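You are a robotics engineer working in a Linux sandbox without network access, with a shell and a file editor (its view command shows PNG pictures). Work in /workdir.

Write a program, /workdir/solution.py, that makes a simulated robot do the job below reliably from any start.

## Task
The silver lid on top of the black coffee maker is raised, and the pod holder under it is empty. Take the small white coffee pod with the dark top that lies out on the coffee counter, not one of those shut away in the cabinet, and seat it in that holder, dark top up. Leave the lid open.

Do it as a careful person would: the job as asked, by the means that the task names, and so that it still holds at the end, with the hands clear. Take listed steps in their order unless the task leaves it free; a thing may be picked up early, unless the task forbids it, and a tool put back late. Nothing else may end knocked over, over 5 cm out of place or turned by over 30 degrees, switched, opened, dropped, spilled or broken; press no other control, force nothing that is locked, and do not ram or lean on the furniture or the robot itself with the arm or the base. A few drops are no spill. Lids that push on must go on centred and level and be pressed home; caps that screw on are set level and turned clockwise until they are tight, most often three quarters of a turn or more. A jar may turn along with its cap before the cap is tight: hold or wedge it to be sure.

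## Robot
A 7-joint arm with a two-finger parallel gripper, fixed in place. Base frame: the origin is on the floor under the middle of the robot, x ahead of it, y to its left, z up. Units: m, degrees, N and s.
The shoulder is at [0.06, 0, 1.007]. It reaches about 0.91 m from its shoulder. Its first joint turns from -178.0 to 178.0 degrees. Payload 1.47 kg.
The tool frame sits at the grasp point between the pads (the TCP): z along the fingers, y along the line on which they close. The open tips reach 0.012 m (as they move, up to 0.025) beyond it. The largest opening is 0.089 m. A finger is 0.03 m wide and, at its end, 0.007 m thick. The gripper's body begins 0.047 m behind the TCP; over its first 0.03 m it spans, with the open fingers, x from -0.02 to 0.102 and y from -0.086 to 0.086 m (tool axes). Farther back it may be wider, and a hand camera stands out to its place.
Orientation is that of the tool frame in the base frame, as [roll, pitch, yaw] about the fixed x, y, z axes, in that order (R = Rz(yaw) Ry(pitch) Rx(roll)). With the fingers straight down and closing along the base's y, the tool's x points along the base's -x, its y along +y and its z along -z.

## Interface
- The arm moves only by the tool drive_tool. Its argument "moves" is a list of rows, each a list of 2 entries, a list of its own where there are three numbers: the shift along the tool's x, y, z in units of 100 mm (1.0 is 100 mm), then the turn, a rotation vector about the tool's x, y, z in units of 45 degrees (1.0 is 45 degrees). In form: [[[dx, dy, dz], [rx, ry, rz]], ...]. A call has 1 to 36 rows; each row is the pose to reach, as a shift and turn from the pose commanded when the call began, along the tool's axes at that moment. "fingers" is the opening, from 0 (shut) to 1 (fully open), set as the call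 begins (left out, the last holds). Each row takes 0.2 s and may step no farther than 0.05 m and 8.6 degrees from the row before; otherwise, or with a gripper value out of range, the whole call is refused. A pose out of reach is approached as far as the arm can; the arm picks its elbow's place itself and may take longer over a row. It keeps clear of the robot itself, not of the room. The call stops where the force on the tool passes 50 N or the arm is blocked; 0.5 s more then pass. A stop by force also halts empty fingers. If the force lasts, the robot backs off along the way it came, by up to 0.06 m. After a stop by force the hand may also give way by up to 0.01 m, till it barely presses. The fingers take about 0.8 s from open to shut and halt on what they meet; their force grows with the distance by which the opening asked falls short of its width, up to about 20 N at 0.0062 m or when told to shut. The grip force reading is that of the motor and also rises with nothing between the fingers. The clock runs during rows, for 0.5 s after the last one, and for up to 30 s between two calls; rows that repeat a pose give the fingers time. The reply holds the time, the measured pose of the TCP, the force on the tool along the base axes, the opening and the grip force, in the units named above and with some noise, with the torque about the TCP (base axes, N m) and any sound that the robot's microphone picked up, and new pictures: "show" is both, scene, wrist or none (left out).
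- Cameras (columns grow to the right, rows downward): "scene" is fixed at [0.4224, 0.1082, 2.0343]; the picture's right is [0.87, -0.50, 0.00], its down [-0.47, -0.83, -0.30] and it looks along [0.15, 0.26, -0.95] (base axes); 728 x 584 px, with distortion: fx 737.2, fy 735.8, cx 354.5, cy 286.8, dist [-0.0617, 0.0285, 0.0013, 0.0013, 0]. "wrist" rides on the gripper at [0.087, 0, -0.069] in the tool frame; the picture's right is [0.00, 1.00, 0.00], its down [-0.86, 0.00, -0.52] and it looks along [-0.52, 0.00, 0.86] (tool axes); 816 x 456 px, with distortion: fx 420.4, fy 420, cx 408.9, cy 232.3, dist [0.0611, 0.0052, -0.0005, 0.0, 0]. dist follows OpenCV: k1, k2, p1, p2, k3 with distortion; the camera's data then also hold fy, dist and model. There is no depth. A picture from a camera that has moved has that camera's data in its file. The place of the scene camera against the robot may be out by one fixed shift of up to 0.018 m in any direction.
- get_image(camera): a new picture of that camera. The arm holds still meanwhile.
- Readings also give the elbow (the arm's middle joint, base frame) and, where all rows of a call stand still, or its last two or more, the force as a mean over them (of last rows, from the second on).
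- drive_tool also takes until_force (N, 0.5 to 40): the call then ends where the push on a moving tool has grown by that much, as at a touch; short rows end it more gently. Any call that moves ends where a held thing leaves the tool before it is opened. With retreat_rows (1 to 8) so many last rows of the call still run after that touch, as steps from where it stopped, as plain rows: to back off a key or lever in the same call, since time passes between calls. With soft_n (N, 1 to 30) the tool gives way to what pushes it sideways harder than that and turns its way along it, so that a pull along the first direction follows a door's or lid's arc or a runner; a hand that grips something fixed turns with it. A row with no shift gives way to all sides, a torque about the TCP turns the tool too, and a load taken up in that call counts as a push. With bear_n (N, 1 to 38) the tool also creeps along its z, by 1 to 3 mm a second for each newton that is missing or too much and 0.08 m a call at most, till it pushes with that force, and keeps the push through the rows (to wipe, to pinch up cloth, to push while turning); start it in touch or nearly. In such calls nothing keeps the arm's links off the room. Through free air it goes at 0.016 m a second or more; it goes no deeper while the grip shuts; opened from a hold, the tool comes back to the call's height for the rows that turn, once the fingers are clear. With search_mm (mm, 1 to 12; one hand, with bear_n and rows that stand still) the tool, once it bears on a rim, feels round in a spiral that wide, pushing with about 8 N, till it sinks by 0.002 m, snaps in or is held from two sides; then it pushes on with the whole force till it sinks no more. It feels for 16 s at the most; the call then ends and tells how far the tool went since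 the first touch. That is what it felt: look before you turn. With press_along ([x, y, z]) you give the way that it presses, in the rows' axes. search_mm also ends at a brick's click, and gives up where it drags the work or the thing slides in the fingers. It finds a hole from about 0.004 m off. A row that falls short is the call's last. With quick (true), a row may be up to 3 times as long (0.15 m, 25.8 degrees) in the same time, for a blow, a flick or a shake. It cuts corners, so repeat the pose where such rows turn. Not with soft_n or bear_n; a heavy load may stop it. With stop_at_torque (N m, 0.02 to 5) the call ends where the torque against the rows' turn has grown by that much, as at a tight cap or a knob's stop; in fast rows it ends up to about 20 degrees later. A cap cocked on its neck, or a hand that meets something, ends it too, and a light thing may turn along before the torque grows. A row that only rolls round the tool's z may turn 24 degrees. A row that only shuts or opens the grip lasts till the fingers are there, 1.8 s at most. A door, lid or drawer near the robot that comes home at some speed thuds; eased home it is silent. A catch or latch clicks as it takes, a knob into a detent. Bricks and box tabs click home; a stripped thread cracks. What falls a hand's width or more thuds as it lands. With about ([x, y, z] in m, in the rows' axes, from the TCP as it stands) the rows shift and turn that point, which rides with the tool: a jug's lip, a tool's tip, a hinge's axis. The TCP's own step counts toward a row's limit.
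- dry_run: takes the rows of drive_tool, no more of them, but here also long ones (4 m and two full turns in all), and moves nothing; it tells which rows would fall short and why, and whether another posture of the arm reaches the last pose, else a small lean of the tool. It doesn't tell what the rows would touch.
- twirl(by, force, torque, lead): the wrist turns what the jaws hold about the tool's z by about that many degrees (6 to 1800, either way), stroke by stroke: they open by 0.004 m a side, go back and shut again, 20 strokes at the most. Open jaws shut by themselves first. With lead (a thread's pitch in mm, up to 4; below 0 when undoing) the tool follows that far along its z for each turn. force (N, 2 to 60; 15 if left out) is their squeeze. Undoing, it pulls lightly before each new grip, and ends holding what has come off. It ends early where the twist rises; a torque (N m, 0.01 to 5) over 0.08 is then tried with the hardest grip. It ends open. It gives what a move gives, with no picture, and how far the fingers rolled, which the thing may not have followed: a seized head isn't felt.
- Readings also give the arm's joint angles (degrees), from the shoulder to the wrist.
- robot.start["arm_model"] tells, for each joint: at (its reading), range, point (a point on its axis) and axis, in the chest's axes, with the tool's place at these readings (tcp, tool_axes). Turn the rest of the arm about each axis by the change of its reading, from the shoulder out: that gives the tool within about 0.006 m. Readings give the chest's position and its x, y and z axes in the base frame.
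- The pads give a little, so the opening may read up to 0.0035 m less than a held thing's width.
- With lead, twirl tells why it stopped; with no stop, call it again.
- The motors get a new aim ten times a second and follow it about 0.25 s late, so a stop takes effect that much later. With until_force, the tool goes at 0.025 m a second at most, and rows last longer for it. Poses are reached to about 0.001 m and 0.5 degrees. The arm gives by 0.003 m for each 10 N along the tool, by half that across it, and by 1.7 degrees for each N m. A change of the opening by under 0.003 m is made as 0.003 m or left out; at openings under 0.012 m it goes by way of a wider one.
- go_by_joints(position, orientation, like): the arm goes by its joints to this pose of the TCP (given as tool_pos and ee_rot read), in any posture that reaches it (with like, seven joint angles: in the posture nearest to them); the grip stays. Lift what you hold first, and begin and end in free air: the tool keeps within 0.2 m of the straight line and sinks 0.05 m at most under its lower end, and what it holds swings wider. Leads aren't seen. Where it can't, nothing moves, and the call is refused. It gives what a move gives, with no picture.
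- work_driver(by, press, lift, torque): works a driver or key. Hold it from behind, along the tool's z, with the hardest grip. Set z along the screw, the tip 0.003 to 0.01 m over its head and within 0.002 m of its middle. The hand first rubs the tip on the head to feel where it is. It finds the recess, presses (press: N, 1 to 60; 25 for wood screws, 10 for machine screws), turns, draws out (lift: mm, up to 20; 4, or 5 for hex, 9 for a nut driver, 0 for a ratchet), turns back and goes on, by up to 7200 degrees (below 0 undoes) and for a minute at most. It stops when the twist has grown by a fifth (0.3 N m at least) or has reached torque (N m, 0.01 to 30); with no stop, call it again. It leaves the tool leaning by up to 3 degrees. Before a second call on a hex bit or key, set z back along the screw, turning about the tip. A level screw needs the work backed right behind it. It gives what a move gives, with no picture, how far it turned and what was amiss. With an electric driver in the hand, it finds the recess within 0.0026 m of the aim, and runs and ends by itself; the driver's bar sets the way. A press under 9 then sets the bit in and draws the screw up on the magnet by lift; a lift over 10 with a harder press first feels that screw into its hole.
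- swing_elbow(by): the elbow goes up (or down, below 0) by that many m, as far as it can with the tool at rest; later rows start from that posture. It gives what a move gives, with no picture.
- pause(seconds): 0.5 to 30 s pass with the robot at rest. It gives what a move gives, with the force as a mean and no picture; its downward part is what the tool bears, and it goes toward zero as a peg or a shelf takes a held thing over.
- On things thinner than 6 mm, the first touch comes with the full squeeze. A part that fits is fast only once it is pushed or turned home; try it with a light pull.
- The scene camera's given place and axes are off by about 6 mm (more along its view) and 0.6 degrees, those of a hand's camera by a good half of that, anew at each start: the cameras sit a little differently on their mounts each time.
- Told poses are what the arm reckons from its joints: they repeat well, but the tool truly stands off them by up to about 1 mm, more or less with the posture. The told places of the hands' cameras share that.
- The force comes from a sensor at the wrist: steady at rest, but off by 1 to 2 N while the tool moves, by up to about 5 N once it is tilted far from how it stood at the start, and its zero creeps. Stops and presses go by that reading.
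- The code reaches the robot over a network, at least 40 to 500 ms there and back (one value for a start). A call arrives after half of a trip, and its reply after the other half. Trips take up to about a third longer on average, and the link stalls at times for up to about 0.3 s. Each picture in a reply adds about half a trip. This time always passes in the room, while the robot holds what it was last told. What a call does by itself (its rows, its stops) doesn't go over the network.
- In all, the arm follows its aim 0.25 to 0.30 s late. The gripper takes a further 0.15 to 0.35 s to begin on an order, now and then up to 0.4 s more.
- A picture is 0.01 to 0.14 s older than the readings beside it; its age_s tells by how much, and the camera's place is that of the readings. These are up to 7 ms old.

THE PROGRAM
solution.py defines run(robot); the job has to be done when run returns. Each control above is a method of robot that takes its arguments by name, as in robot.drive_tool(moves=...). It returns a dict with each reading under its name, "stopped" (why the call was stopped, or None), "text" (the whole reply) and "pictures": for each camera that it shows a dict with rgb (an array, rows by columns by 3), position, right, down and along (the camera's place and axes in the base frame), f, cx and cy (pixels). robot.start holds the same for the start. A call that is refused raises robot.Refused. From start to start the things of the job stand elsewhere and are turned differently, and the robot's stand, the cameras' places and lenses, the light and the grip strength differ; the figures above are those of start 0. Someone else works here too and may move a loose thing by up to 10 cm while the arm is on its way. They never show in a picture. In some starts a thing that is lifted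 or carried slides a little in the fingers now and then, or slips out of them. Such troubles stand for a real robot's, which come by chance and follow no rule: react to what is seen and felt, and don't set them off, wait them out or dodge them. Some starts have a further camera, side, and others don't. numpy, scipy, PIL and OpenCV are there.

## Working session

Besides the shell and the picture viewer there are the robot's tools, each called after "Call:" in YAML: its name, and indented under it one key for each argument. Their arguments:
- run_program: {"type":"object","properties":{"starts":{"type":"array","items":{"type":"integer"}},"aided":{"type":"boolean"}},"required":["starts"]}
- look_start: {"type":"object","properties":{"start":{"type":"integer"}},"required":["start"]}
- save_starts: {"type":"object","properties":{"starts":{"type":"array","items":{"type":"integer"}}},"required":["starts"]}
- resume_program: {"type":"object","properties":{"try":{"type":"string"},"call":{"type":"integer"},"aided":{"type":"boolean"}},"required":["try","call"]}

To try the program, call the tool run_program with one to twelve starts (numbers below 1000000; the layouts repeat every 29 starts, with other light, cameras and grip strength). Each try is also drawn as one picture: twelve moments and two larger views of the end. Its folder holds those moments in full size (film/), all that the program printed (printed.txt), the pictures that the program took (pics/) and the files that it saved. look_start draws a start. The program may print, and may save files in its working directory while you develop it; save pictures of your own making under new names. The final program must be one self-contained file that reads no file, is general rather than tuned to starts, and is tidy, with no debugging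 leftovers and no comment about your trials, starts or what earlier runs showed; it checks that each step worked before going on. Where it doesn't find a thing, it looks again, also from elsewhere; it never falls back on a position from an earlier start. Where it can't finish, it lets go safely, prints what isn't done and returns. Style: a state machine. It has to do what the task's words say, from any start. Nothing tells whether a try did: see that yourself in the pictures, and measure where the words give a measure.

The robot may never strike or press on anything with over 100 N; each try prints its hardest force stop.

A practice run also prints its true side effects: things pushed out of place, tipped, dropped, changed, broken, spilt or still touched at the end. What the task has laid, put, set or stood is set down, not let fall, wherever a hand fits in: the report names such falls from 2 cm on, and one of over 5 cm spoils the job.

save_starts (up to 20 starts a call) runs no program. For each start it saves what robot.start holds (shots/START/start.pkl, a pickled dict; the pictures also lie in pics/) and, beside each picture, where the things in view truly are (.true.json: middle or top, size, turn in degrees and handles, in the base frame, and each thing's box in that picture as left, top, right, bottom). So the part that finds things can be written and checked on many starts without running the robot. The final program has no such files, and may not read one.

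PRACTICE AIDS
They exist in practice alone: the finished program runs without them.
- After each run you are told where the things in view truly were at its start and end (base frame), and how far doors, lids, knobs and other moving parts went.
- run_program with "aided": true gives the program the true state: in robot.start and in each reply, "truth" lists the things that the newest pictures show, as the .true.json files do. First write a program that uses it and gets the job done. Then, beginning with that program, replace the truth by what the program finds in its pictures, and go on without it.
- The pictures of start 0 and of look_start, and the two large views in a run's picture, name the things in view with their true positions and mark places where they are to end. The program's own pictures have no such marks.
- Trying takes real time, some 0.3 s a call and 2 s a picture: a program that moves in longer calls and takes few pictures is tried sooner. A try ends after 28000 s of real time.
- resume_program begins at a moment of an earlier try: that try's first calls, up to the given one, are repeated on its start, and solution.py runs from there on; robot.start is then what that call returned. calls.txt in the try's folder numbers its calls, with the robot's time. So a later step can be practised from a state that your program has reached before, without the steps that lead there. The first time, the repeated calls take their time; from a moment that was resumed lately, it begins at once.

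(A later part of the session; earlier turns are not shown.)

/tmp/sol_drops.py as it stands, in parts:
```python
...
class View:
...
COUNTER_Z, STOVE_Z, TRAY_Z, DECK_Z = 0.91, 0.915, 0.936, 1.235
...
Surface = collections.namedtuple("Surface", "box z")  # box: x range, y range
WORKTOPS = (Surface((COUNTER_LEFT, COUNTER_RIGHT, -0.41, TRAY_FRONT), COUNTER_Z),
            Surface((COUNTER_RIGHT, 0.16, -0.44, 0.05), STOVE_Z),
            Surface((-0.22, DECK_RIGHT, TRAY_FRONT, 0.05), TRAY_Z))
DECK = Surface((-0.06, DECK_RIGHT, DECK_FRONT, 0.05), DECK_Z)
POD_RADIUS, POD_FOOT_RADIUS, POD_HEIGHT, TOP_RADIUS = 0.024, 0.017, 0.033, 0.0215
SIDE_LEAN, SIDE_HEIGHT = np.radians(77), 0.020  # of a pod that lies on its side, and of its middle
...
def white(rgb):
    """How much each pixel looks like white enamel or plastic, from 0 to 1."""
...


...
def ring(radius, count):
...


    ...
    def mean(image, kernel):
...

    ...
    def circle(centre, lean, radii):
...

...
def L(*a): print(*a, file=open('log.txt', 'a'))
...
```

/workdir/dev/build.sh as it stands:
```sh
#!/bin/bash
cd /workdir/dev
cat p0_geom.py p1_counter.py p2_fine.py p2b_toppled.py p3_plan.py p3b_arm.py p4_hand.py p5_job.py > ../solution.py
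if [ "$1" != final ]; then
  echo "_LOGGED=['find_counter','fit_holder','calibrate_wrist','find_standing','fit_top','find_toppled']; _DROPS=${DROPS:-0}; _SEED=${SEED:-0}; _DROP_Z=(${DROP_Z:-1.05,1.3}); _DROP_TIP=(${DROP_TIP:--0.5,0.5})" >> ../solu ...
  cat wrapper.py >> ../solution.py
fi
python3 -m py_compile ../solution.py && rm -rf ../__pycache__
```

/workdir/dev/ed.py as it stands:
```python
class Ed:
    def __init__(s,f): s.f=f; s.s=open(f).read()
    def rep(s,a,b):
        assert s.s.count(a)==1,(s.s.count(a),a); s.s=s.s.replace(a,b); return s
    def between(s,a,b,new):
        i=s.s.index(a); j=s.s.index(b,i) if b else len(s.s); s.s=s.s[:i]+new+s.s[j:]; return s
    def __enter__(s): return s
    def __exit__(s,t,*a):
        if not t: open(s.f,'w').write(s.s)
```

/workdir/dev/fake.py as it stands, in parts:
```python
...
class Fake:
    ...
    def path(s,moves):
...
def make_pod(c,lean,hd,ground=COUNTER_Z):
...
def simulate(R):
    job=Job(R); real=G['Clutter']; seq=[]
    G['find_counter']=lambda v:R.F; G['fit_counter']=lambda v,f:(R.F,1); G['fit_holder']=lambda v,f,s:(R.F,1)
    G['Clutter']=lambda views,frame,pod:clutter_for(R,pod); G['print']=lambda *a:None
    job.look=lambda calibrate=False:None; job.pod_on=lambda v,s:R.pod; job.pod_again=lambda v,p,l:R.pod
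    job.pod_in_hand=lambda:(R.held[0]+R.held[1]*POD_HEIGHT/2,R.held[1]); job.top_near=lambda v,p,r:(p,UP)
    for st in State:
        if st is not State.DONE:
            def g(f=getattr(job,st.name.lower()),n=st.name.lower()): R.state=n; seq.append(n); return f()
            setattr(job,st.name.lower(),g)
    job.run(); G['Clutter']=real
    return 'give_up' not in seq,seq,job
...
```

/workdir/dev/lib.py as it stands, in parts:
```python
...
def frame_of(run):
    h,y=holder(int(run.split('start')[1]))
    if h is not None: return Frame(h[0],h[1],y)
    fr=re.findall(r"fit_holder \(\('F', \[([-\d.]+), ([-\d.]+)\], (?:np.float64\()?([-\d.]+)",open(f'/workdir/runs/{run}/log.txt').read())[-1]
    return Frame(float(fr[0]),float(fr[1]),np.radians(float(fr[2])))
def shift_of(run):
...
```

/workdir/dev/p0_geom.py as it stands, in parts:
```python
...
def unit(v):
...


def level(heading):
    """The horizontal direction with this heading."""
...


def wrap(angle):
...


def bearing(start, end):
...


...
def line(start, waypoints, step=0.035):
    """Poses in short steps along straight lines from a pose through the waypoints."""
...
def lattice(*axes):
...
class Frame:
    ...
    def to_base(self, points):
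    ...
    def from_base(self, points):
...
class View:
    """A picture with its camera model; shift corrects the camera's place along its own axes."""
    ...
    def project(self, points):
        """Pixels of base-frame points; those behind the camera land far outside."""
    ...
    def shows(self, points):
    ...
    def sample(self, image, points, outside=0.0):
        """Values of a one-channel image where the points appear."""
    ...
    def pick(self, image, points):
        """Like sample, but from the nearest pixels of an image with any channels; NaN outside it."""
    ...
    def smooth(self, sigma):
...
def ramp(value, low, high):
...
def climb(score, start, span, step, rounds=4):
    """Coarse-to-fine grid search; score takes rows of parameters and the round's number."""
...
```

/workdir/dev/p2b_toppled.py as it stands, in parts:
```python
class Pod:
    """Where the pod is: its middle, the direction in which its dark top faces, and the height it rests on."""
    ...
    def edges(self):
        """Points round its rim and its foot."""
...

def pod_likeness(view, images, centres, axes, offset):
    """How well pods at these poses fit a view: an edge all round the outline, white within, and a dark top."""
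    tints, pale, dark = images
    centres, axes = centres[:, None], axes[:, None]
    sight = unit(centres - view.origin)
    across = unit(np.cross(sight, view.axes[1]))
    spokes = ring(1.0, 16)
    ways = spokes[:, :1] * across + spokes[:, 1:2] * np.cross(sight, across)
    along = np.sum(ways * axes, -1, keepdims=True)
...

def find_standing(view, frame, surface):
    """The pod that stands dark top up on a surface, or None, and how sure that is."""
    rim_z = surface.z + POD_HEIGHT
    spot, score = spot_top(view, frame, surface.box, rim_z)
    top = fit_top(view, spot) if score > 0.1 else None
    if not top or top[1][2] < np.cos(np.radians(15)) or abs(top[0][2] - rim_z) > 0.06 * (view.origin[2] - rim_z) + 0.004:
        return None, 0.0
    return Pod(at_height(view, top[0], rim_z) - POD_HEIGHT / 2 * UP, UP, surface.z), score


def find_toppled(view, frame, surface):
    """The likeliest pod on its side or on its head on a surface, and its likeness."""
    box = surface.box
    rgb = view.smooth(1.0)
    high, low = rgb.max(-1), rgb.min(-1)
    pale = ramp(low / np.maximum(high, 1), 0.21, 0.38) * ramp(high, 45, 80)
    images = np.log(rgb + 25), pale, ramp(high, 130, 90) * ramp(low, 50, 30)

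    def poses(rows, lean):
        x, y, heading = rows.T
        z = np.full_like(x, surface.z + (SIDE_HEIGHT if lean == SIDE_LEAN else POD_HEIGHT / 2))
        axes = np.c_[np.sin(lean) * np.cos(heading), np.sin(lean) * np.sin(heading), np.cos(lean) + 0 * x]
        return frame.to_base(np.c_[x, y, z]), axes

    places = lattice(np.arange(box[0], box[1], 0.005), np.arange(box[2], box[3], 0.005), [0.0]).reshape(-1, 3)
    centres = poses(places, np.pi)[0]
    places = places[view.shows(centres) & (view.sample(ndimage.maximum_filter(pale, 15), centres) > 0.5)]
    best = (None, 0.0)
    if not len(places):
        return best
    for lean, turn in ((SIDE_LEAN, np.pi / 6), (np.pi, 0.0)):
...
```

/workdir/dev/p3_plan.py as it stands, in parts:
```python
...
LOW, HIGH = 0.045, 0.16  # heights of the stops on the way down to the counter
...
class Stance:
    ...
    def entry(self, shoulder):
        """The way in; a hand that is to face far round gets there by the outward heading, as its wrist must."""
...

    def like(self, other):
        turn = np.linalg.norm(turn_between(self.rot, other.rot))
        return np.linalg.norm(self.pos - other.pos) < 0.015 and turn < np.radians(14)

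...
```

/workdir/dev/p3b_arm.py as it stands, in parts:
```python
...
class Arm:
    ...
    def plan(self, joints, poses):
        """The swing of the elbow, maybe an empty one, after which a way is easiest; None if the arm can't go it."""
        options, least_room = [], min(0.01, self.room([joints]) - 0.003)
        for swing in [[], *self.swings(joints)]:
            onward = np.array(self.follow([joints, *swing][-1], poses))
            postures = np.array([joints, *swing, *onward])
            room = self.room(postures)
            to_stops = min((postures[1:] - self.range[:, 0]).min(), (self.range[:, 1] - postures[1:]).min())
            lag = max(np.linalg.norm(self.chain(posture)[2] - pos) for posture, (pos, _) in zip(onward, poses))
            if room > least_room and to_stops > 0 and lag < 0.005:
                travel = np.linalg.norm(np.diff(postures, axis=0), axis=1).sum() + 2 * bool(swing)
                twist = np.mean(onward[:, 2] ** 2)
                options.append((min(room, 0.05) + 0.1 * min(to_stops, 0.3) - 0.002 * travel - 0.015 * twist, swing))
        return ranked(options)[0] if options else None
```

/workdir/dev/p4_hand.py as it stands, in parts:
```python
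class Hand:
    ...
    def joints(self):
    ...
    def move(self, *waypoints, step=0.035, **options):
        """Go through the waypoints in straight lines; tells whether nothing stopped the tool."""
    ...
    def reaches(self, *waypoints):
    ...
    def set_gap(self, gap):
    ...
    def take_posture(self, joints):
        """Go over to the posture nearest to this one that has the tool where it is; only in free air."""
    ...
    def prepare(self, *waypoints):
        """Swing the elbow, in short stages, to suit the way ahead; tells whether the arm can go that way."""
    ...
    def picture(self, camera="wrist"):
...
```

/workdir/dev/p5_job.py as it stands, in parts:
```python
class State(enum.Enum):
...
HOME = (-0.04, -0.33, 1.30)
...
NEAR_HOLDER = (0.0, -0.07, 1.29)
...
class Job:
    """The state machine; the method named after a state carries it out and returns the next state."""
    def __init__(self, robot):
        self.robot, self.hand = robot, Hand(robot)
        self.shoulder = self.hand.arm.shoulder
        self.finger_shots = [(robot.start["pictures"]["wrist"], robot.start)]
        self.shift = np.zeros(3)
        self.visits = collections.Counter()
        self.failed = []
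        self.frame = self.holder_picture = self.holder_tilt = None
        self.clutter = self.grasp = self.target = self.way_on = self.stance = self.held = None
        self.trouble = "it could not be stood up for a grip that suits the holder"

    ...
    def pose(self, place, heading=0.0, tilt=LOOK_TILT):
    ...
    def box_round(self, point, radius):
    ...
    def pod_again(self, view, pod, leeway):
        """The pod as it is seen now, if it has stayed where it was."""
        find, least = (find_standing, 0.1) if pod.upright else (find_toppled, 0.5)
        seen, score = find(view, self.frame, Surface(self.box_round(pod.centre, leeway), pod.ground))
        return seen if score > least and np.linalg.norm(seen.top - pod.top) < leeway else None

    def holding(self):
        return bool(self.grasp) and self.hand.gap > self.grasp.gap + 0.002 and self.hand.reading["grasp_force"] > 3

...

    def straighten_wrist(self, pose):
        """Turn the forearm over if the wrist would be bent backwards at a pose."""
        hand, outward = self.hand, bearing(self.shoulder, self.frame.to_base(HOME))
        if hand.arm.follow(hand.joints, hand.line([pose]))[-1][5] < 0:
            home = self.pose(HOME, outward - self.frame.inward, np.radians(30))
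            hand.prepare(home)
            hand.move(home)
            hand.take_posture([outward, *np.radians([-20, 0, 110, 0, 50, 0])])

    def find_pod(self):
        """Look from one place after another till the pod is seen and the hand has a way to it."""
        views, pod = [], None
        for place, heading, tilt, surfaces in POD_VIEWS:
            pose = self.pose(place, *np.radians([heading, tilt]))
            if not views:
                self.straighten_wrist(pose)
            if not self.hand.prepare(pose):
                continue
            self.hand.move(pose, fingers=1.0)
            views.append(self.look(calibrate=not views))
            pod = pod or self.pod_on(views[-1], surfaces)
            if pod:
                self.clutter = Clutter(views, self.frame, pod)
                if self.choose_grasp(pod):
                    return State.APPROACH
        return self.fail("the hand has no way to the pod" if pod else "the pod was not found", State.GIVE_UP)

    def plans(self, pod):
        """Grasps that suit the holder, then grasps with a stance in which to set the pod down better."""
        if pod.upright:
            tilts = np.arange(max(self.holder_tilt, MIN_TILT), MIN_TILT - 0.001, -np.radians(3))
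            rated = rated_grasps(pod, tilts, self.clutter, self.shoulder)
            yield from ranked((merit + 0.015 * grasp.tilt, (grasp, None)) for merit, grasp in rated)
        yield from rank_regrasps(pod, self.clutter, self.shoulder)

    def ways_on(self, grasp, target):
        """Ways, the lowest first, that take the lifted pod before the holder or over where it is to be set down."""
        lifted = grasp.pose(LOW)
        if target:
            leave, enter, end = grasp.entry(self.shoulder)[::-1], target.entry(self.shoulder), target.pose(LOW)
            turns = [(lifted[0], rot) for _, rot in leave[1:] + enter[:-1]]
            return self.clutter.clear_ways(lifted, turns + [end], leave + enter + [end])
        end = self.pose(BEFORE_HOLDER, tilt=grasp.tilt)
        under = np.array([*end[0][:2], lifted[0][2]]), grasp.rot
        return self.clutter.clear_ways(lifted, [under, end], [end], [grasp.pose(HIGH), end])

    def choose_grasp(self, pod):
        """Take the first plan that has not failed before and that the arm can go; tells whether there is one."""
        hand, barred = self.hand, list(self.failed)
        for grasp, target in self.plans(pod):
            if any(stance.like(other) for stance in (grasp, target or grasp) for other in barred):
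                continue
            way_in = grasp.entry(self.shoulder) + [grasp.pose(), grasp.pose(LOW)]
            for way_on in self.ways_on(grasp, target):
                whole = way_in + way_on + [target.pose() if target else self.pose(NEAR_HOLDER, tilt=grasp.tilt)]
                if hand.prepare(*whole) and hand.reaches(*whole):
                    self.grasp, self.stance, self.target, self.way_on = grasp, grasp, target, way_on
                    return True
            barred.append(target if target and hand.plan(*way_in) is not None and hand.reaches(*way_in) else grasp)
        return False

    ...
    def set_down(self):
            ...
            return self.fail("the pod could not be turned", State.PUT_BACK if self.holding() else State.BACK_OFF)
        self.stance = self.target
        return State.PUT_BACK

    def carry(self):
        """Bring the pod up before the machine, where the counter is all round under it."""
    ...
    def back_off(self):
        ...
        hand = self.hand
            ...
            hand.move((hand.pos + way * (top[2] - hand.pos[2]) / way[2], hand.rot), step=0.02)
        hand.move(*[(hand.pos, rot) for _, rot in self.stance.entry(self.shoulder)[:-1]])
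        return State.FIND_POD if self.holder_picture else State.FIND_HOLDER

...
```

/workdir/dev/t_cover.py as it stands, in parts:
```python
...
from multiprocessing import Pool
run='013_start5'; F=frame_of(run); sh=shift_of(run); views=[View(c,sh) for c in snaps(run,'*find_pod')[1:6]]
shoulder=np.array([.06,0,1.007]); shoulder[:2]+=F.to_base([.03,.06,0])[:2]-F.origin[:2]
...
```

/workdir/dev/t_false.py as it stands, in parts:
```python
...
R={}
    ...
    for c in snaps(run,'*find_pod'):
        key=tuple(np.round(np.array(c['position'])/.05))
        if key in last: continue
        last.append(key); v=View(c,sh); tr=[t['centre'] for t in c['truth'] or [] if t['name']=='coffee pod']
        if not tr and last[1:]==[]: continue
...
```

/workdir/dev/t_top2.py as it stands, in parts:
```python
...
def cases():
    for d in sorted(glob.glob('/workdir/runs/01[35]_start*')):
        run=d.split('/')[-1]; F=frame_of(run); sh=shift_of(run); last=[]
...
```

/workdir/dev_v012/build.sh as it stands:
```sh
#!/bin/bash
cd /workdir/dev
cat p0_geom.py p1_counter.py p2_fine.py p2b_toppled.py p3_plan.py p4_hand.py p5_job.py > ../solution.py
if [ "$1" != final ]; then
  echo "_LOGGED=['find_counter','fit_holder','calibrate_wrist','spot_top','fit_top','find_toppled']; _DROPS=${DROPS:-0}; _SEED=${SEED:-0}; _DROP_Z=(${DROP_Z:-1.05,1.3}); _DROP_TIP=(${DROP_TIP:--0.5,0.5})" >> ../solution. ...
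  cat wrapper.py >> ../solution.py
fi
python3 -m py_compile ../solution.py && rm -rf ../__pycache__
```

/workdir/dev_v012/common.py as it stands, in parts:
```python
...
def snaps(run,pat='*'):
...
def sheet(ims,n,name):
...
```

```bash
cd /workdir/dev && cp p2b_toppled.py p2b_old.txt && python3 - <<'E'
s=open('p2b_toppled.py').read()
i=s.index('def pod_likeness'); head=s[:i]
new='''class Matcher:
    """Compares a view with the look of pods that lie on their side or stand on their head."""

    def __init__(self, view):
        rgb = view.smooth(1.0)
        high, low = rgb.max(-1), rgb.min(-1)
        self.view, self.tints = view, np.log(rgb + 25)
        self.pale = ramp(low / np.maximum(high, 1), 0.21, 0.38) * ramp(high, 45, 80)
        self.dark = (1 - self.pale) * (0.8 + 0.2 * ramp(high, 150, 100))

    def outline(self, centres, axes, offset):
        """How much of each pod's outline lies on an edge in the picture."""
        sight = unit(centres - self.view.origin)
        across = unit(np.cross(sight, self.view.axes[1]))
        spokes = ring(1.0, 16)
        ways = spokes[:, :1] * across + spokes[:, 1:2] * np.cross(sight, across)
        radial = unit(ways - 0.9999 * np.sum(ways * axes, -1, keepdims=True) * axes)
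        rim, foot = POD_RADIUS * radial + POD_HEIGHT / 2 * axes, POD_FOOT_RADIUS * radial - POD_HEIGHT / 2 * axes
        corners = np.where(np.sum((rim - foot) * ways, -1, keepdims=True) > 0, rim, foot)
        sides, outward = np.roll(corners, -1, 1) - corners, unit(ways + np.roll(ways, -1, 1))
        lengths = np.linalg.norm(np.cross(sides, sight), axis=-1)
        edge = 0
        for share in (0.25, 0.75):
            points = centres + corners + share * sides
            inner, outer = (self.view.pick(self.tints, points + d * outward) for d in (-offset, offset))
            edge = edge + np.tanh(np.nan_to_num(np.abs(inner - outer).max(-1)) / 0.35) / 2
        return np.sum(edge * lengths, -1) / lengths.sum(-1)

    def colours(self, centres, axes):
        """How much of what shows of each pod has the right colour: the top dark, the rest white."""
        sight, spokes, half = unit(centres - self.view.origin), ring(1.0, 8), POD_HEIGHT / 2 * axes
        first = unit(np.cross(axes, [0.6, 0.8, 0.001]))
        radial = spokes[:, :1] * first + spokes[:, 1:2] * np.cross(axes, first)
        patches = ((self.dark, half + 0.013 * radial, axes, 1.5), (self.pale, 0.010 * radial - half, -axes, 0.9),
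                   (self.pale, 0.020 * radial, radial - 0.2 * axes, 4.0))  # colour, points, normals, area
        match = seen = 0
        for image, points, normals, area in patches:
            weights = area * np.maximum(-np.sum(normals * sight, -1) - 0.2, 0) * np.ones(len(spokes))
            match = match + np.sum(weights * np.nan_to_num(self.view.pick(image, centres + points)), -1)
            seen = seen + weights.sum(-1)
        return match / seen

    def likeness(self, rows, ground, on_side, round_=0):
        centres, axes = (value[:, None] for value in toppled(rows, ground, on_side))
        offset = (0.004, 0.003, 0.002, 0.0015)[min(round_, 3)]
        return self.outline(centres, axes, offset) * self.colours(centres, axes) ** 2

    def fit(self, row, ground, on_side, span=0.005):
        """The likeliest pod near a row (x, y, heading), and its likeness."""
        row, likeness = climb(lambda rows, round_: self.likeness(rows, ground, on_side, round_), row,
                              [span, span, 0.5 * on_side], [0.0025, 0.0025, 0.25], rounds=5)
        return Pod(*(value[0] for value in toppled(row[None], ground, on_side)), ground), likeness


def toppled(rows, ground, on_side):
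    """Centres and axes of toppled pods from rows (x, y, heading)."""
    x, y, heading = rows.T
    lean, height = (SIDE_LEAN, SIDE_HEIGHT) if on_side else (np.pi, POD_HEIGHT / 2)
    axes = np.c_[np.sin(lean) * np.cos(heading), np.sin(lean) * np.sin(heading), np.full_like(x, np.cos(lean))]
    return np.c_[x, y, np.full_like(x, ground + height)], axes


'''
j=s.index('def find_standing'); k=s.index('def find_toppled')
tail='''def find_toppled(view, frame, surface):
    """The likeliest pod on its side or on its head on a surface, and its likeness."""
    matcher, box = Matcher(view), surface.box
    grid = lattice(np.arange(box[0], box[1], 0.005), np.arange(box[2], box[3], 0.005), [surface.z + SIDE_HEIGHT])
    places = frame.to_base(grid.reshape(-1, 3))
    places = places[view.shows(places) & (view.sample(ndimage.maximum_filter(matcher.pale, 15), places) > 0.5)]
    fits = [(None, 0.0)]
    for on_side, headings in ((True, np.radians(np.arange(0, 360, 30))), (False, [0.0])) if len(places) else ():
        rows = np.vstack([places * [1, 1, 0] + [0, 0, heading] for heading in headings])
        best = np.argsort(-matcher.likeness(rows, surface.z, on_side))[:10]
        fits += [matcher.fit(row, surface.z, on_side) for row in rows[best]]
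    return max(fits, key=lambda fit: fit[1])
'''
open('p2b_toppled.py','w').write(head+new+s[j:k]+tail)
from ed import Ed
with Ed('p5_job.py') as e:
    e.between('''        find, least = (find_standing, 0.1)''','''    def holding''','''        if pod.upright:
            seen, score = find_standing(view, self.frame, Surface(self.box_round(pod.centre, leeway), pod.ground))
        else:
            seen, score = Matcher(view).fit([*pod.centre[:2], pod.heading], pod.ground, pod.on_side, leeway)
        stayed = score > (0.1 if pod.upright else 0.5) and np.linalg.norm(seen.centre - pod.centre) < leeway
        return seen if stayed else None

''')
E
cat > t_again.py <<'E'
from lib import *
rng=np.random.default_rng(0); R=[]
for d in sorted(glob.glob('/workdir/runs/01[356]_start*')+glob.glob('/workdir/runs/02*_start*')):
    run=d.split('/')[-1]
    if not os.path.exists(d+'/log.txt') if (os:=__import__('os')) else 0: continue
    F=frame_of(run); sh=shift_of(run); last=[]; L=open(d+'/log.txt').read()
    for c in snaps(run,'*approach'):
        tr=[t for t in c['truth'] or [] if t['name']=='coffee pod']
        if not(tr and tr[0]['tilt']>40): continue
        p=np.array(tr[0]['centre']); key=(tuple(np.round(p/.02)),tuple(np.round(np.array(c['position'])/.03)))
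        if key in last: continue
        last.append(key); q=F.from_base(p); g=TRAY_Z if q[2]>.945 else STOVE_Z if q[0]>.078 else COUNTER_Z; side=tr[0]['tilt']<130
        n=int(c['file'].split('snap_')[1].split('_')[0]); before=L[:L.index('snap %d wrist'%n)]
        hd=np.radians(float(re.findall(r"lean \d+ (-?\d*) ?by",before)[-1] or 0))+F.inward
        M=Matcher(View(c,sh)); pod,l=M.fit([*(p[:2]+rng.normal(0,.002,2)),hd],g,side,.008)
        off=max(M.fit([*(p[:2]+.035*level(a)[:2]),hd],g,side,.008)[1] for a in (0,1.57,3.14,4.7))
        R.append((run[4:],n,tr[0]['tilt'],round(c['position'][2]-p[2],2),round(l,2),round(off,2),round(1000*np.linalg.norm(pod.centre-p),1),round(np.degrees(wrap(pod.heading-hd)))*side))
print(len(R),np.percentile([r[4] for r in R],[0,10,25,50]),np.percentile([r[5] for r in R],[50,90,100]),np.percentile([r[6] for r in R],[50,90]))
for r in R:
    if r[4]<.7 or r[6]>3.5 or r[5]>.45: print(*r)
E
export OMP_NUM_THREADS=1; python3 t_again.py & sed -i 's/01\[35\]_start/01[356]_start/; s/and (.find_pod. in c\[.file.\] or .approach. in c\[.file.\])/and "find_pod" in c["file"]/' t_top2.py; python3 t_top2.py > /tmp/top2.txt; wait; cat /tmp/top2.txt; python3 t_false.py
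```

```text
123 [0.69  0.882 0.94  0.97 ] [0.2  0.34 0.42] [1.6 2.6]
start0 18 77 0.22 0.97 0.07 4.3 0
start2 16 77 0.22 0.99 0.22 4.0 4
start7 39 77 0.22 0.69 0.13 4.3 -28
start9 29 180 0.17 0.82 0.04 4.1 0
61 [0.37 0.91 0.99] [2.  7.1]
start10 07 [ 93. -11.] 77 0.92 77 8.8
start10 08 [ 93. -11.] 77 0.87 77 7.6
start10 09 [ 93. -11.] 77 0.97 77 8.3
start10 10 [ 93. -11.] 77 0.8 77 7.8
start10 11 [ 93. -11.] 77 0.44 77 8.2
start10 12 [ 93. -11.] 77 0.7 77 0.7
start4 07 [-32.  37.] 180 0.0 None None
start4 10 [-32.  37.] 180 0.0 None None
start4 11 [-32.  37.] 180 0.18 77 17.1
start4 12 [-32.  37.] 180 0.0 None None
start7 14 [ -45. -197.] 77 0.49 77 7.0
start4 07 [-214. -115.] 71 0.37 77 7.1
start4 08 [-214. -115.] 71 0.75 77 3.0
start4 09 [-214. -115.] 71 0.4 77 6.5
start4 12 [-214. -115.] 71 0.0 None None
start1 18 [   8. -280.] 77 0.0 None None
0 28 [(1.0, 'start1', '07', False), (0.76, 'start5', '09', True), (0.73, 'start4', '09', True), (0.71, 'start5', '03', True), (0.67, 'start4', '03', True)]
1 31 [(0.77, 'start5', '10', True), (0.72, 'start0', '10', False), (0.72, 'start0', '08', False), (0.7, 'start10', '11', True), (0.7, 'start0', '09', False)]
2 29 [(0.59, 'start10', '08', True), (0.58, 'start5', '08', True), (0.56, 'start3', '03', True), (0.56, 'start0', '08', False), (0.54, 'start7', '14', True)]
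3 5 [(0.81, 'start5', '12', True), (0.77, 'start4', '12', True), (0.77, 'start4', '12', True), (0.76, 'start10', '12', True), (0.76, 'start0', '12', False)]
```

```bash
cd /workdir/dev && export OMP_NUM_THREADS=1 && python3 - <<'E'
from lib import *
ims=[]
for run,i,S in (('015_start1','07',WORKTOPS[0]),('013_start5','12',DECK),('013_start5','10',WORKTOPS[1]),('013_start5','09',WORKTOPS[0])):
    F=frame_of(run); sh=shift_of(run); c=snaps(run,i+'_*')[0]; v=View(c,sh); pod,l=find_toppled(v,F,S); im=c['rgb'].copy()
    for u in v.project(pod.edges()): cv2.circle(im,tuple(np.int32(np.round(u))),1,(0,255,0),-1)
    cv2.putText(im,'%s %.2f'%(run,l),(2,20),0,.7,(0,255,0),2); ims.append(cv2.resize(im,None,fx=.6,fy=.6,interpolation=cv2.INTER_AREA))
sheet(ims,2,'t')
E
```

```text
(no output)
```

View /workdir/pics/t.png

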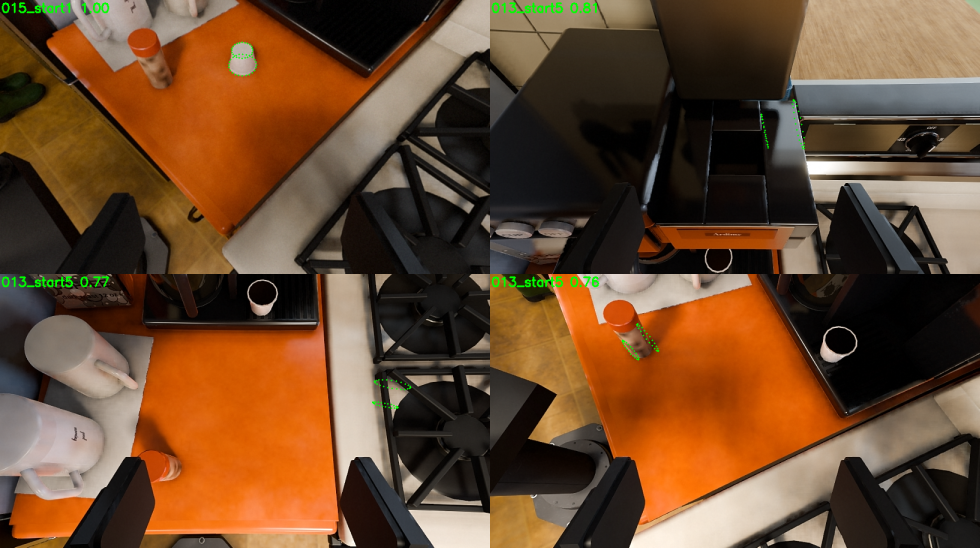

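```bash
cd /workdir/dev && sed -i 's/score > (0.1 if pod.upright else 0.5)/score > (0.1 if pod.upright else 0.6)/' p5_job.py && cat > t_rand.py <<'E'
from fake import *
import sys
def case(k):
    rng=np.random.default_rng(k); s=int(rng.integers(29)); R=Fake(s); lean=[0,77,77,180][k%4]
    x,y,hd=rng.uniform(-.125,.07),rng.uniform(-.38,-.10),rng.uniform(-np.pi,np.pi)
    R.pod=make_pod(R.F.to_base([x,y,0]),lean,hd+R.F.inward); return R,(k,s,round(x*1000),round(y*1000),lean,round(np.degrees(hd)))
def one(k):
    R,name=case(k); t=time.process_time(); ok,seq,job=simulate(R); m=min(R.log[2:])
    return name,ok,seq.count('set_down'),seq.count('approach'),round(m[0]*1000),m[1],[l[1] for l in R.log if 'SHORT' in l[1]],round(1000*getattr(R,'dev',0)),round(time.process_time()-t),'' if ok else job.trouble
if __name__=='__main__':
    from multiprocessing import Pool
    with Pool(2) as p: out=p.map(one,range(int(sys.argv[1]),int(sys.argv[2])),1)
    print('ok',np.mean([r[1] for r in out]),collections.Counter((r[0][4],r[2]) for r in out),'time',np.percentile([r[8] for r in out],[50,90,100]))
    for r in out:
        if not r[1] or r[4]<8 or r[6] or r[7]>25 or r[2]>3: print(*r)
E
export OMP_NUM_THREADS=1 OPENBLAS_NUM_THREADS=1; timeout 570 python3 t_rand.py 0 100
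```

```text
ok 1.0 Counter({(77, 1): 31, (0, 0): 25, (180, 2): 25, (77, 2): 19}) time [2. 4. 5.]
(22, 22, -86, -355, 77, 55) True 2 3 59 find_pod joints [] 216 3 
(26, 24, -79, -361, 77, 77) True 2 3 10 back_off [] 225 3 
(69, 1, -22, -138, 77, 85) True 2 3 43 approach [] 178 3 
(81, 1, -84, -125, 77, 40) True 2 3 54 find_pod joints [] 210 3 
```

```bash
cd /workdir/dev && python3 - <<'E'
from ed import Ed
with Ed('p5_job.py') as e:
    e.between("    def straighten_wrist","    def find_pod","")
    e.rep('''            if not views:
                self.straighten_wrist(pose)
''','')
with Ed('p3b_arm.py') as e:
    e.rep("twist = np.mean(onward[:, 2] ** 2)","twist = np.mean(onward[:, 2] ** 2) + max(-onward[-1, 5], 0)  # of the upper arm and of the wrist")
with Ed('fake.py') as e:
    e.rep("    for st in State:\n","""    carry=job.carry
    def dropping():
        if not getattr(R,'drops',None): return carry()
        job.hand.move(*job.hand.line(job.way_on)[:3]); job.hand.set_gap(.06); R.pod=R.drops.pop(); return State.BACK_OFF
    job.carry=dropping
    for st in State:
""")
with Ed('t_rand.py') as e:
    e.rep("; return R,(k,","; R.drops=[make_pod(R.F.to_base([rng.uniform(-.125,.07),rng.uniform(-.38,-.1),0]),rng.choice([0,77,77,180]),rng.uniform(-3,3)) for _ in range(DROPS)]; return R,(k,")
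    e.rep("def case(k):","DROPS=int(sys.argv[3]) if len(sys.argv)>3 else 0\ndef case(k):")
    e.rep("or r[2]>3","or r[2]>2*DROPS+2")
E
export OMP_NUM_THREADS=1 OPENBLAS_NUM_THREADS=1; timeout 570 python3 t_rand.py 0 100 2
```

```text
(no output)
```

```bash
cd /workdir/dev && pkill -f t_rand.py; python3 - <<'E'
from ed import Ed
with Ed('t_rand.py') as e:
    e.between("def one(k):",None,'''import signal
def alarm(*a): raise TimeoutError
def one(k):
    R,name=case(k); t=time.process_time(); signal.signal(signal.SIGALRM,alarm); signal.alarm(40); real=G['Clutter']
    try: ok,seq,job=simulate(R)
    except TimeoutError: G['Clutter']=real; return name,False,-1,0,0,'TIMEOUT',[R.log[-1]],0,40,np.round(R.F.from_base(R.pod.centre),3)
    signal.alarm(0); m=min(R.log[2:])
    return name,ok,seq.count('set_down'),seq.count('approach'),round(m[0]*1000),m[1],[l[1] for l in R.log if 'SHORT' in l[1]],round(1000*getattr(R,'dev',0)),round(time.process_time()-t),'' if ok else job.trouble
if __name__=='__main__':
    from multiprocessing import Pool
    out=[]
    with Pool(2) as p:
        for r in p.imap_unordered(one,range(int(sys.argv[1]),int(sys.argv[2]))):
            out.append(r)
            if not r[1] or r[4]<8 or r[6] or r[7]>25 or r[2]>2*DROPS+2: print(*r,flush=True)
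    print(len(out),'ok',np.mean([r[1] for r in out]),'time',np.percentile([r[8] for r in out],[50,90,100]))
''')
E
export OMP_NUM_THREADS=1 OPENBLAS_NUM_THREADS=1; timeout 400 python3 t_rand.py 0 40 2
```

```text
(0, 24, -72, -369, 0, -174) False 18 20 47 approach [] 5 38 it could not be stood up for a grip that suits the holder
(14, 4, -55, -183, 77, 130) True 6 9 7 grip [] 10 17 
(18, 25, 15, -301, 77, -150) True 4 8 21 back_off ['approach SHORT'] 8 9 
(31, 15, -112, -192, 180, -10) False 2 3 77 find_pod [] 4 6 the hand has no way to the pod
(28, 19, 48, -166, 0, -168) False 2 4 69 back_off [] 5 20 the hand has no way to the pod
(35, 2, -36, -118, 180, 161) False -1 0 0 TIMEOUT [(np.float64(0.23926960674981007), 'find_pod', [106, -52, -67, 117, 116, -19, -162])] 0 40 [-0.01 -0.29  0.93]
40 ok 0.9 time [ 7.5 14.3 40. ]
```

```bash
cd /workdir/dev && export OMP_NUM_THREADS=1 OPENBLAS_NUM_THREADS=1; cat > t_case.py <<'E'
import sys
ks=sys.argv[1:]; sys.argv=['',0,0,'2']
from t_rand import *
old=Job.choose_grasp
def cg(self,pod):
    t=time.process_time(); q=np.degrees(self.hand.joints).round().astype(int).tolist(); r=old(self,pod); F=self.frame; d=lambda a:round(np.degrees(wrap(a)))
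    n[0]+=1
    if n[0]<12: print('  q',q,'pod',(F.from_base(pod.centre)[:2]*1000).round(),d(pod.lean),d(pod.heading-F.inward),*(('by',d(self.grasp.heading-F.inward),d(self.grasp.tilt),*(('->',d(self.target.heading-F.inward),d(self.target.tilt)) if self.target else ())) if r else ('NONE',)),'%.0fs'%(time.process_time()-t),flush=True)
    return r
Job.choose_grasp=cg
for k in ks: n=[0]; print(k); print(*one(int(k)))
E
timeout 300 python3 t_case.py 0 31 28 35
```

```text
0
  q [-12, 3, -20, 99, 50, 109, -119] pod [ -72. -369.] 0 -45 by 36 34 0s
  q [-13, 3, -19, 99, 50, 109, -119] pod [  17. -228.] 77 64 by 56 88 -> 0 26 1s
  q [-2, 3, -30, 99, 50, 110, -119] pod [ -10. -250.] 0 -45 by 5 34 0s
  q [0, 3, -33, 99, 50, 110, -119] pod [  34. -124.] 77 -8 by -1 38 -> -25 38 0s
  q [100, -64, -59, 125, 107, -27, -157] pod [ -10. -250.] 77 -32 by -32 72 -> -27 72 2s
  q [99, -62, -59, 124, 111, -25, -160] pod [ -10. -290.] 77 -27 by -27 72 -> -27 72 2s
  q [98, -60, -60, 124, 114, -24, -162] pod [ -10. -290.] 77 -27 by -27 72 -> -27 72 2s
  q [98, -59, -61, 123, 118, -23, -166] pod [ -10. -290.] 77 -27 by -27 72 -> -27 72 2s
  q [100, -64, -59, 125, 107, -27, -157] pod [ -10. -290.] 77 -27 by -27 72 -> -27 72 2s
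  q [99, -62, -59, 125, 110, -26, -159] pod [ -10. -290.] 77 -27 by -27 72 -> -27 72 2s
  q [99, -60, -60, 124, 113, -24, -162] pod [ -10. -290.] 77 -27 by -27 72 -> -27 72 2s
(0, 24, -72, -369, 0, -174) False 18 20 47 approach [] 5 37 it could not be stood up for a grip that suits the holder
31
  q [13, 0, -30, 103, 54, 96, -110] pod [-112. -192.] -180 -10 by 40 26 -> -106 97 1s
  q [11, 0, -27, 103, 54, 96, -110] pod [ -10. -250.] 77 74 by 74 97 -> -16 26 1s
  q [33, 0, -50, 103, 54, 96, -110] pod [ -10. -250.] 0 -45 by -16 31 1s
  q [6, 0, -23, 103, 54, 96, -110] pod [ -91. -106.] 77 -14 NONE 0s
  q [22, -8, -1, 125, 107, 24, -116] pod [ -91. -106.] 77 -14 NONE 0s
  q [9, -34, 14, 127, 32, 46, -36] pod [ -91. -106.] 77 -14 NONE 0s
  q [-5, -25, 18, 115, 19, 50, -18] pod [ -91. -106.] 77 -14 NONE 0s
  q [6, 8, 26, 82, 25, 26, -31] pod [ -91. -106.] 77 -14 NONE 0s
(31, 15, -112, -192, 180, -10) False 2 3 77 find_pod [] 4 5 the hand has no way to the pod
28
  q [18, 8, -47, 96, 55, 108, -117] pod [  48. -166.] 0 -45 by -17 34 1s
  q [-10, 6, -17, 96, 52, 105, -115] pod [  60. -231.] -180 -104 by -74 97 -> -23 26 1s
  q [15, 7, -44, 96, 55, 108, -117] pod [ -10. -250.] 77 -23 by -23 88 -> 2 26 1s
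  q [-9, 6, -17, 96, 53, 105, -115] pod [ -10. -250.] 0 -45 by -23 34 0s
  q [107, -55, -66, 118, 107, -21, -154] pod [-115. -288.] -180 84 NONE 5s
  q [118, -46, -47, 98, 130, -70, -159] pod [-115. -288.] -180 84 NONE 5s
  q [127, -38, -65, 77, 126, -79, -158] pod [-115. -288.] -180 84 NONE 5s
(28, 19, 48, -166, 0, -168) False 2 4 69 back_off [] 5 20 the hand has no way to the pod
35
  q [9, 7, -37, 96, 54, 107, -116] pod [ -36. -118.] -180 161 by 6 26 -> -113 97 1s
  q [-4, 6, -23, 96, 53, 106, -115] pod [ -10. -250.] 77 67 by 60 88 -> 2 26 1s
  q [-12, 6, -14, 96, 52, 105, -115] pod [ -10. -250.] 0 -45 by -23 34 1s
  q [-4, 6, -23, 96, 53, 106, -115] pod [  52. -153.] 77 63 by 63 55 -> -25 55 1s
  q [2, 6, -29, 96, 54, 106, -116] pod [ -10. -290.] 77 -25 by -25 97 -> 2 26 1s
  q [-18, 5, -8, 96, 52, 105, -115] pod [ -10. -250.] 0 -45 by -23 34 0s
  q [107, -54, -66, 118, 109, -21, -156] pod [-106. -380.] 77 -61 by -17 72 -> 0 72 3s
  q [109, -57, -65, 119, 103, -23, -151] pod [ -10. -290.] 77 -44 by -44 72 -> -25 72 2s
  q [107, -54, -66, 118, 109, -21, -156] pod [ -10. -290.] 77 -25 by -25 72 -> -25 72 2s
  q [107, -53, -67, 117, 113, -19, -159] pod [ -10. -290.] 77 -25 by -25 72 -> -25 72 2s
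  q [106, -52, -68, 116, 117, -18, -163] pod [ -10. -290.] 77 -25 by -25 72 -> -25 72 2s
(35, 2, -36, -118, 180, 161) False 18 20 50 find_pod joints [] 6 39 it could not be stood up for a grip that suits the holder
```

```bash
cd /workdir/dev && python3 - <<'E'
from ed import Ed
with Ed('p3b_arm.py') as e:
    e.between("                twist = np.mean","        return ranked",'''                twist, bend = np.mean(onward[:, 2] ** 2), onward[:, 5].min()  # a wrist bent backwards has little scope
                ease = 0.1 * (min(to_stops, 0.3) + min(bend, 0.15)) - 0.002 * travel - 0.015 * twist
                options.append((min(room, 0.05) + ease, swing))
''')
with Ed('p5_job.py') as e:
    e.rep('''    def find_pod(self):
        """Look from one place after another till the pod is seen and the hand has a way to it."""
        views, pod = [], None
''','''    def straighten_wrist(self):
        """Turn the forearm over, well away from all things, so that the wrist is no longer bent backwards."""
        hand, outward = self.hand, bearing(self.shoulder, self.frame.to_base(HOME))
        home = self.pose(HOME, outward - self.frame.inward, np.radians(10))
        if hand.prepare(home) and hand.move(home) and hand.joints[5] < 0:
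            hand.take_posture([outward, *np.radians([-25, 0, 120, 0, 15, 0])])

    def find_pod(self):
        """Look from one place after another till the pod is seen and the hand has a way to it."""
        views, pod = [], None
        if self.hand.joints[5] < 0:
            self.straighten_wrist()
''')
    e.rep('''        self.stance = self.target
''','''        self.stance = self.target
        if self.target.tilt == self.grasp.tilt:
            self.failed.append(self.target)
''')
    s=e.s.replace('self.failed','self.tried'); e.s=s
    e.rep("that has not failed before and that","that has not been tried in vain and that")
E
export OMP_NUM_THREADS=1 OPENBLAS_NUM_THREADS=1; timeout 500 python3 t_rand.py 0 80 2
```

```text
(0, 24, -72, -369, 0, -174) True 3 6 -1 back_off [] 5 5 
(12, 17, 60, -327, 0, -115) True 3 6 42 back_off [] 125 5 
(13, 25, 42, -153, 77, -86) True 5 9 22 back_off ['approach SHORT'] 8 9 
(18, 25, 15, -301, 77, -150) True 4 7 11 approach [] 215 9 
(19, 17, 56, -303, 180, -158) True 5 8 7 back_off [] 6 6 
(20, 25, -35, -346, 0, 8) True 3 6 -7 back_off [] 7 8 
(22, 22, -86, -355, 77, 55) True 5 8 18 back_off [] 108 6 
(25, 14, -125, -319, 77, -48) True 2 5 55 find_pod joints [] 90 4 
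(28, 19, 48, -166, 0, -168) True 5 8 63 approach [] 94 9 
(31, 15, -112, -192, 180, -10) False 2 3 16 approach [] 2 6 the hand has no way to the pod
(32, 25, -13, -274, 0, -64) True 3 6 -1 back_off [] 215 9 
(33, 25, -14, -126, 77, -88) True 4 7 43 find_pod joints [] 215 9 
(34, 1, 45, -312, 77, 54) True 4 7 56 find_pod joints [] 197 8 
(35, 2, -36, -118, 180, 161) True 5 8 50 find_pod joints [] 92 8 
(37, 4, 4, -361, 77, 73) True 4 8 -21 back_off ['approach SHORT'] 4 10 
(42, 2, -39, -140, 77, 71) False 4 6 7 back_off [] 7 8 the hand has no way to the pod
(41, 19, 25, -345, 77, 118) True 4 7 57 find_pod joints [] 90 9 
(44, 19, -75, -266, 0, 169) True 2 5 60 back_off [] 92 4 
(43, 14, -116, -374, 180, 122) True 5 8 63 approach [] 90 9 
(45, 26, -22, -166, 77, 112) True 5 8 56 find_pod joints [] 93 8 
(48, 3, -9, -236, 0, 70) True 4 7 50 find_pod joints [] 103 7 
(51, 11, -65, -309, 180, -100) True 4 7 60 find_pod joints [] 110 7 
(58, 14, 47, -312, 77, -105) True 4 7 71 find_pod [] 92 9 
(60, 5, -120, -365, 0, 177) True 3 6 17 set_down ['back_off SHORT'] 13 9 
(61, 12, 26, -192, 77, 75) True 4 7 -2 put_back [] 102 8 
(62, 12, 21, -161, 77, -76) True 6 9 4 back_off [] 5 12 
(65, 5, -24, -275, 77, -98) True 2 5 23 approach [] 241 7 
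(69, 1, -22, -138, 77, 85) True 5 8 56 find_pod joints [] 197 8 
(72, 27, -124, -315, 0, -139) True 4 7 -1 back_off [] 6 7 
(74, 5, -23, -191, 77, 61) True 6 9 23 approach [] 241 11 
(76, 16, 67, -189, 0, 80) True 4 7 50 approach ['back_off SHORT'] 10 8 
80 ok 0.975 time [ 7.  9. 20.]
```

```bash
cd /workdir/dev && python3 - <<'E'
from ed import Ed
with Ed('p5_job.py') as e:
    e.between("            way_in = grasp.entry","            barred.append(target if",'''            way_in = grasp.entry(self.shoulder) + [grasp.pose(), grasp.pose(LOW)]
            way_out = [target.pose(), *target.exit(self.shoulder)] if target else [self.pose(NEAR_HOLDER, 0, grasp.tilt)]
            for way_on in self.ways_on(grasp, target):
                if hand.prepare(*way_in, *way_on, *way_out) and hand.reaches(*way_in, *way_on, way_out[0]):
                    self.grasp, self.stance, self.target, self.way_on = grasp, grasp, target, way_on
                    return True
''')
    e.rep("grasp.entry(self.shoulder)[::-1], target","grasp.exit(self.shoulder), target")
    e.rep("for _, rot in self.stance.entry(self.shoulder)[:-1]])","for _, rot in self.stance.exit(self.shoulder)[1:]])")
with Ed('p3_plan.py') as e:
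    e.rep("    def like(self",'''    def exit(self, shoulder):
        return self.entry(shoulder)[::-1]

    def like(self''')
E
export OMP_NUM_THREADS=1 OPENBLAS_NUM_THREADS=1; python3 - <<'E'
import sys; sys.argv=['',0,0,'2']
from t_rand import *
old=Fake.go_by_joints
def g(s,position,orientation,like):
    q=s.q; s.dev=0; r=old(s,position,orientation,like)
    if s.dev>.05: print(np.degrees(q).round(),np.degrees(s.q).round(),round(s.dev,3))
    return r
Fake.go_by_joints=g
for k in (18,32,33,34,65,25): print(*one(k))
E
```

```text
[ -49.   28.  156.  116.   98.  -32. -106.] [ 78. -31.  -0. 137.  -0.  -5.  -0.] 0.215
(18, 25, 15, -301, 77, -150) True 4 7 11 approach [] 4 11 
[ -48.   28.  155.  116.   97.  -33. -106.] [ 78. -31.  -0. 137.  -0.  -5.  -0.] 0.215
[ -45.   29.  153.  116.   96.  -34. -105.] [ 78. -31.   0. 137.  -0.  -5.  -0.] 0.214
(32, 25, -13, -274, 0, -64) True 3 6 43 find_pod joints [] 4 9 
[ -49.   28.  156.  116.   98.  -32. -106.] [ 78. -31.   0. 137.  -0.  -5.  -0.] 0.215
(33, 25, -14, -126, 77, -88) True 4 7 43 find_pod joints [] 4 11 
[ -46.   28.  149.  115.   94.  -35. -105.] [ 73. -29.  -0. 135.   0.  -6.  -0.] 0.197
(34, 1, 45, -312, 77, 54) True 4 7 56 find_pod joints [] 4 9 
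[ -83.   38.  148.  119.   88.  -48. -105.] [ 24. -36.   0. 140.  -0.  -4.   0.] 0.241
(65, 5, -24, -275, 77, -98) True 2 5 23 approach [] 1 7 
[  46.  -36.   -4.  120.  124.  -26. -126.] [ 22. -46.   0. 146.  -0.   1.   0.] 0.09
(25, 14, -125, -319, 77, -48) True 2 5 55 find_pod joints [] 5 5 
```

```bash
cd /workdir/dev && export OMP_NUM_THREADS=1 OPENBLAS_NUM_THREADS=1; python3 fake.py | awk '{print $1,$2,$3,$8,$9}' | tr '\n' ';'; ./build.sh
```

```text
0 True 0 60 turn_hand;1 True 0 108 turn_hand;2 True 0 74 turn_hand;3 True 0 71 approach;4 True 0 86 verify;5 True 0 82 approach;6 True 0 92 find_pod;7 True 0 91 turn_hand;8 True 0 77 turn_hand;9 True 0 50 approach;10 True 0 96 turn_hand;11 True 0 84 turn_hand;12 True 0 92 turn_hand;13 True 0 50 find_pod;14 True 0 75 turn_hand;15 True 0 91 turn_hand;16 True 0 96 find_pod;17 True 0 66 find_pod;18 True 0 119 turn_hand;19 True 0 74 approach;20 True 0 59 find_pod;21 True 0 60 find_pod;22 True 0 82 verify;23 True 0 122 turn_hand;24 True 0 61 turn_hand;25 True 0 90 approach;26 True 0 87 turn_hand;27 True 0 54 approach;28 True 0 83 turn_hand;
```

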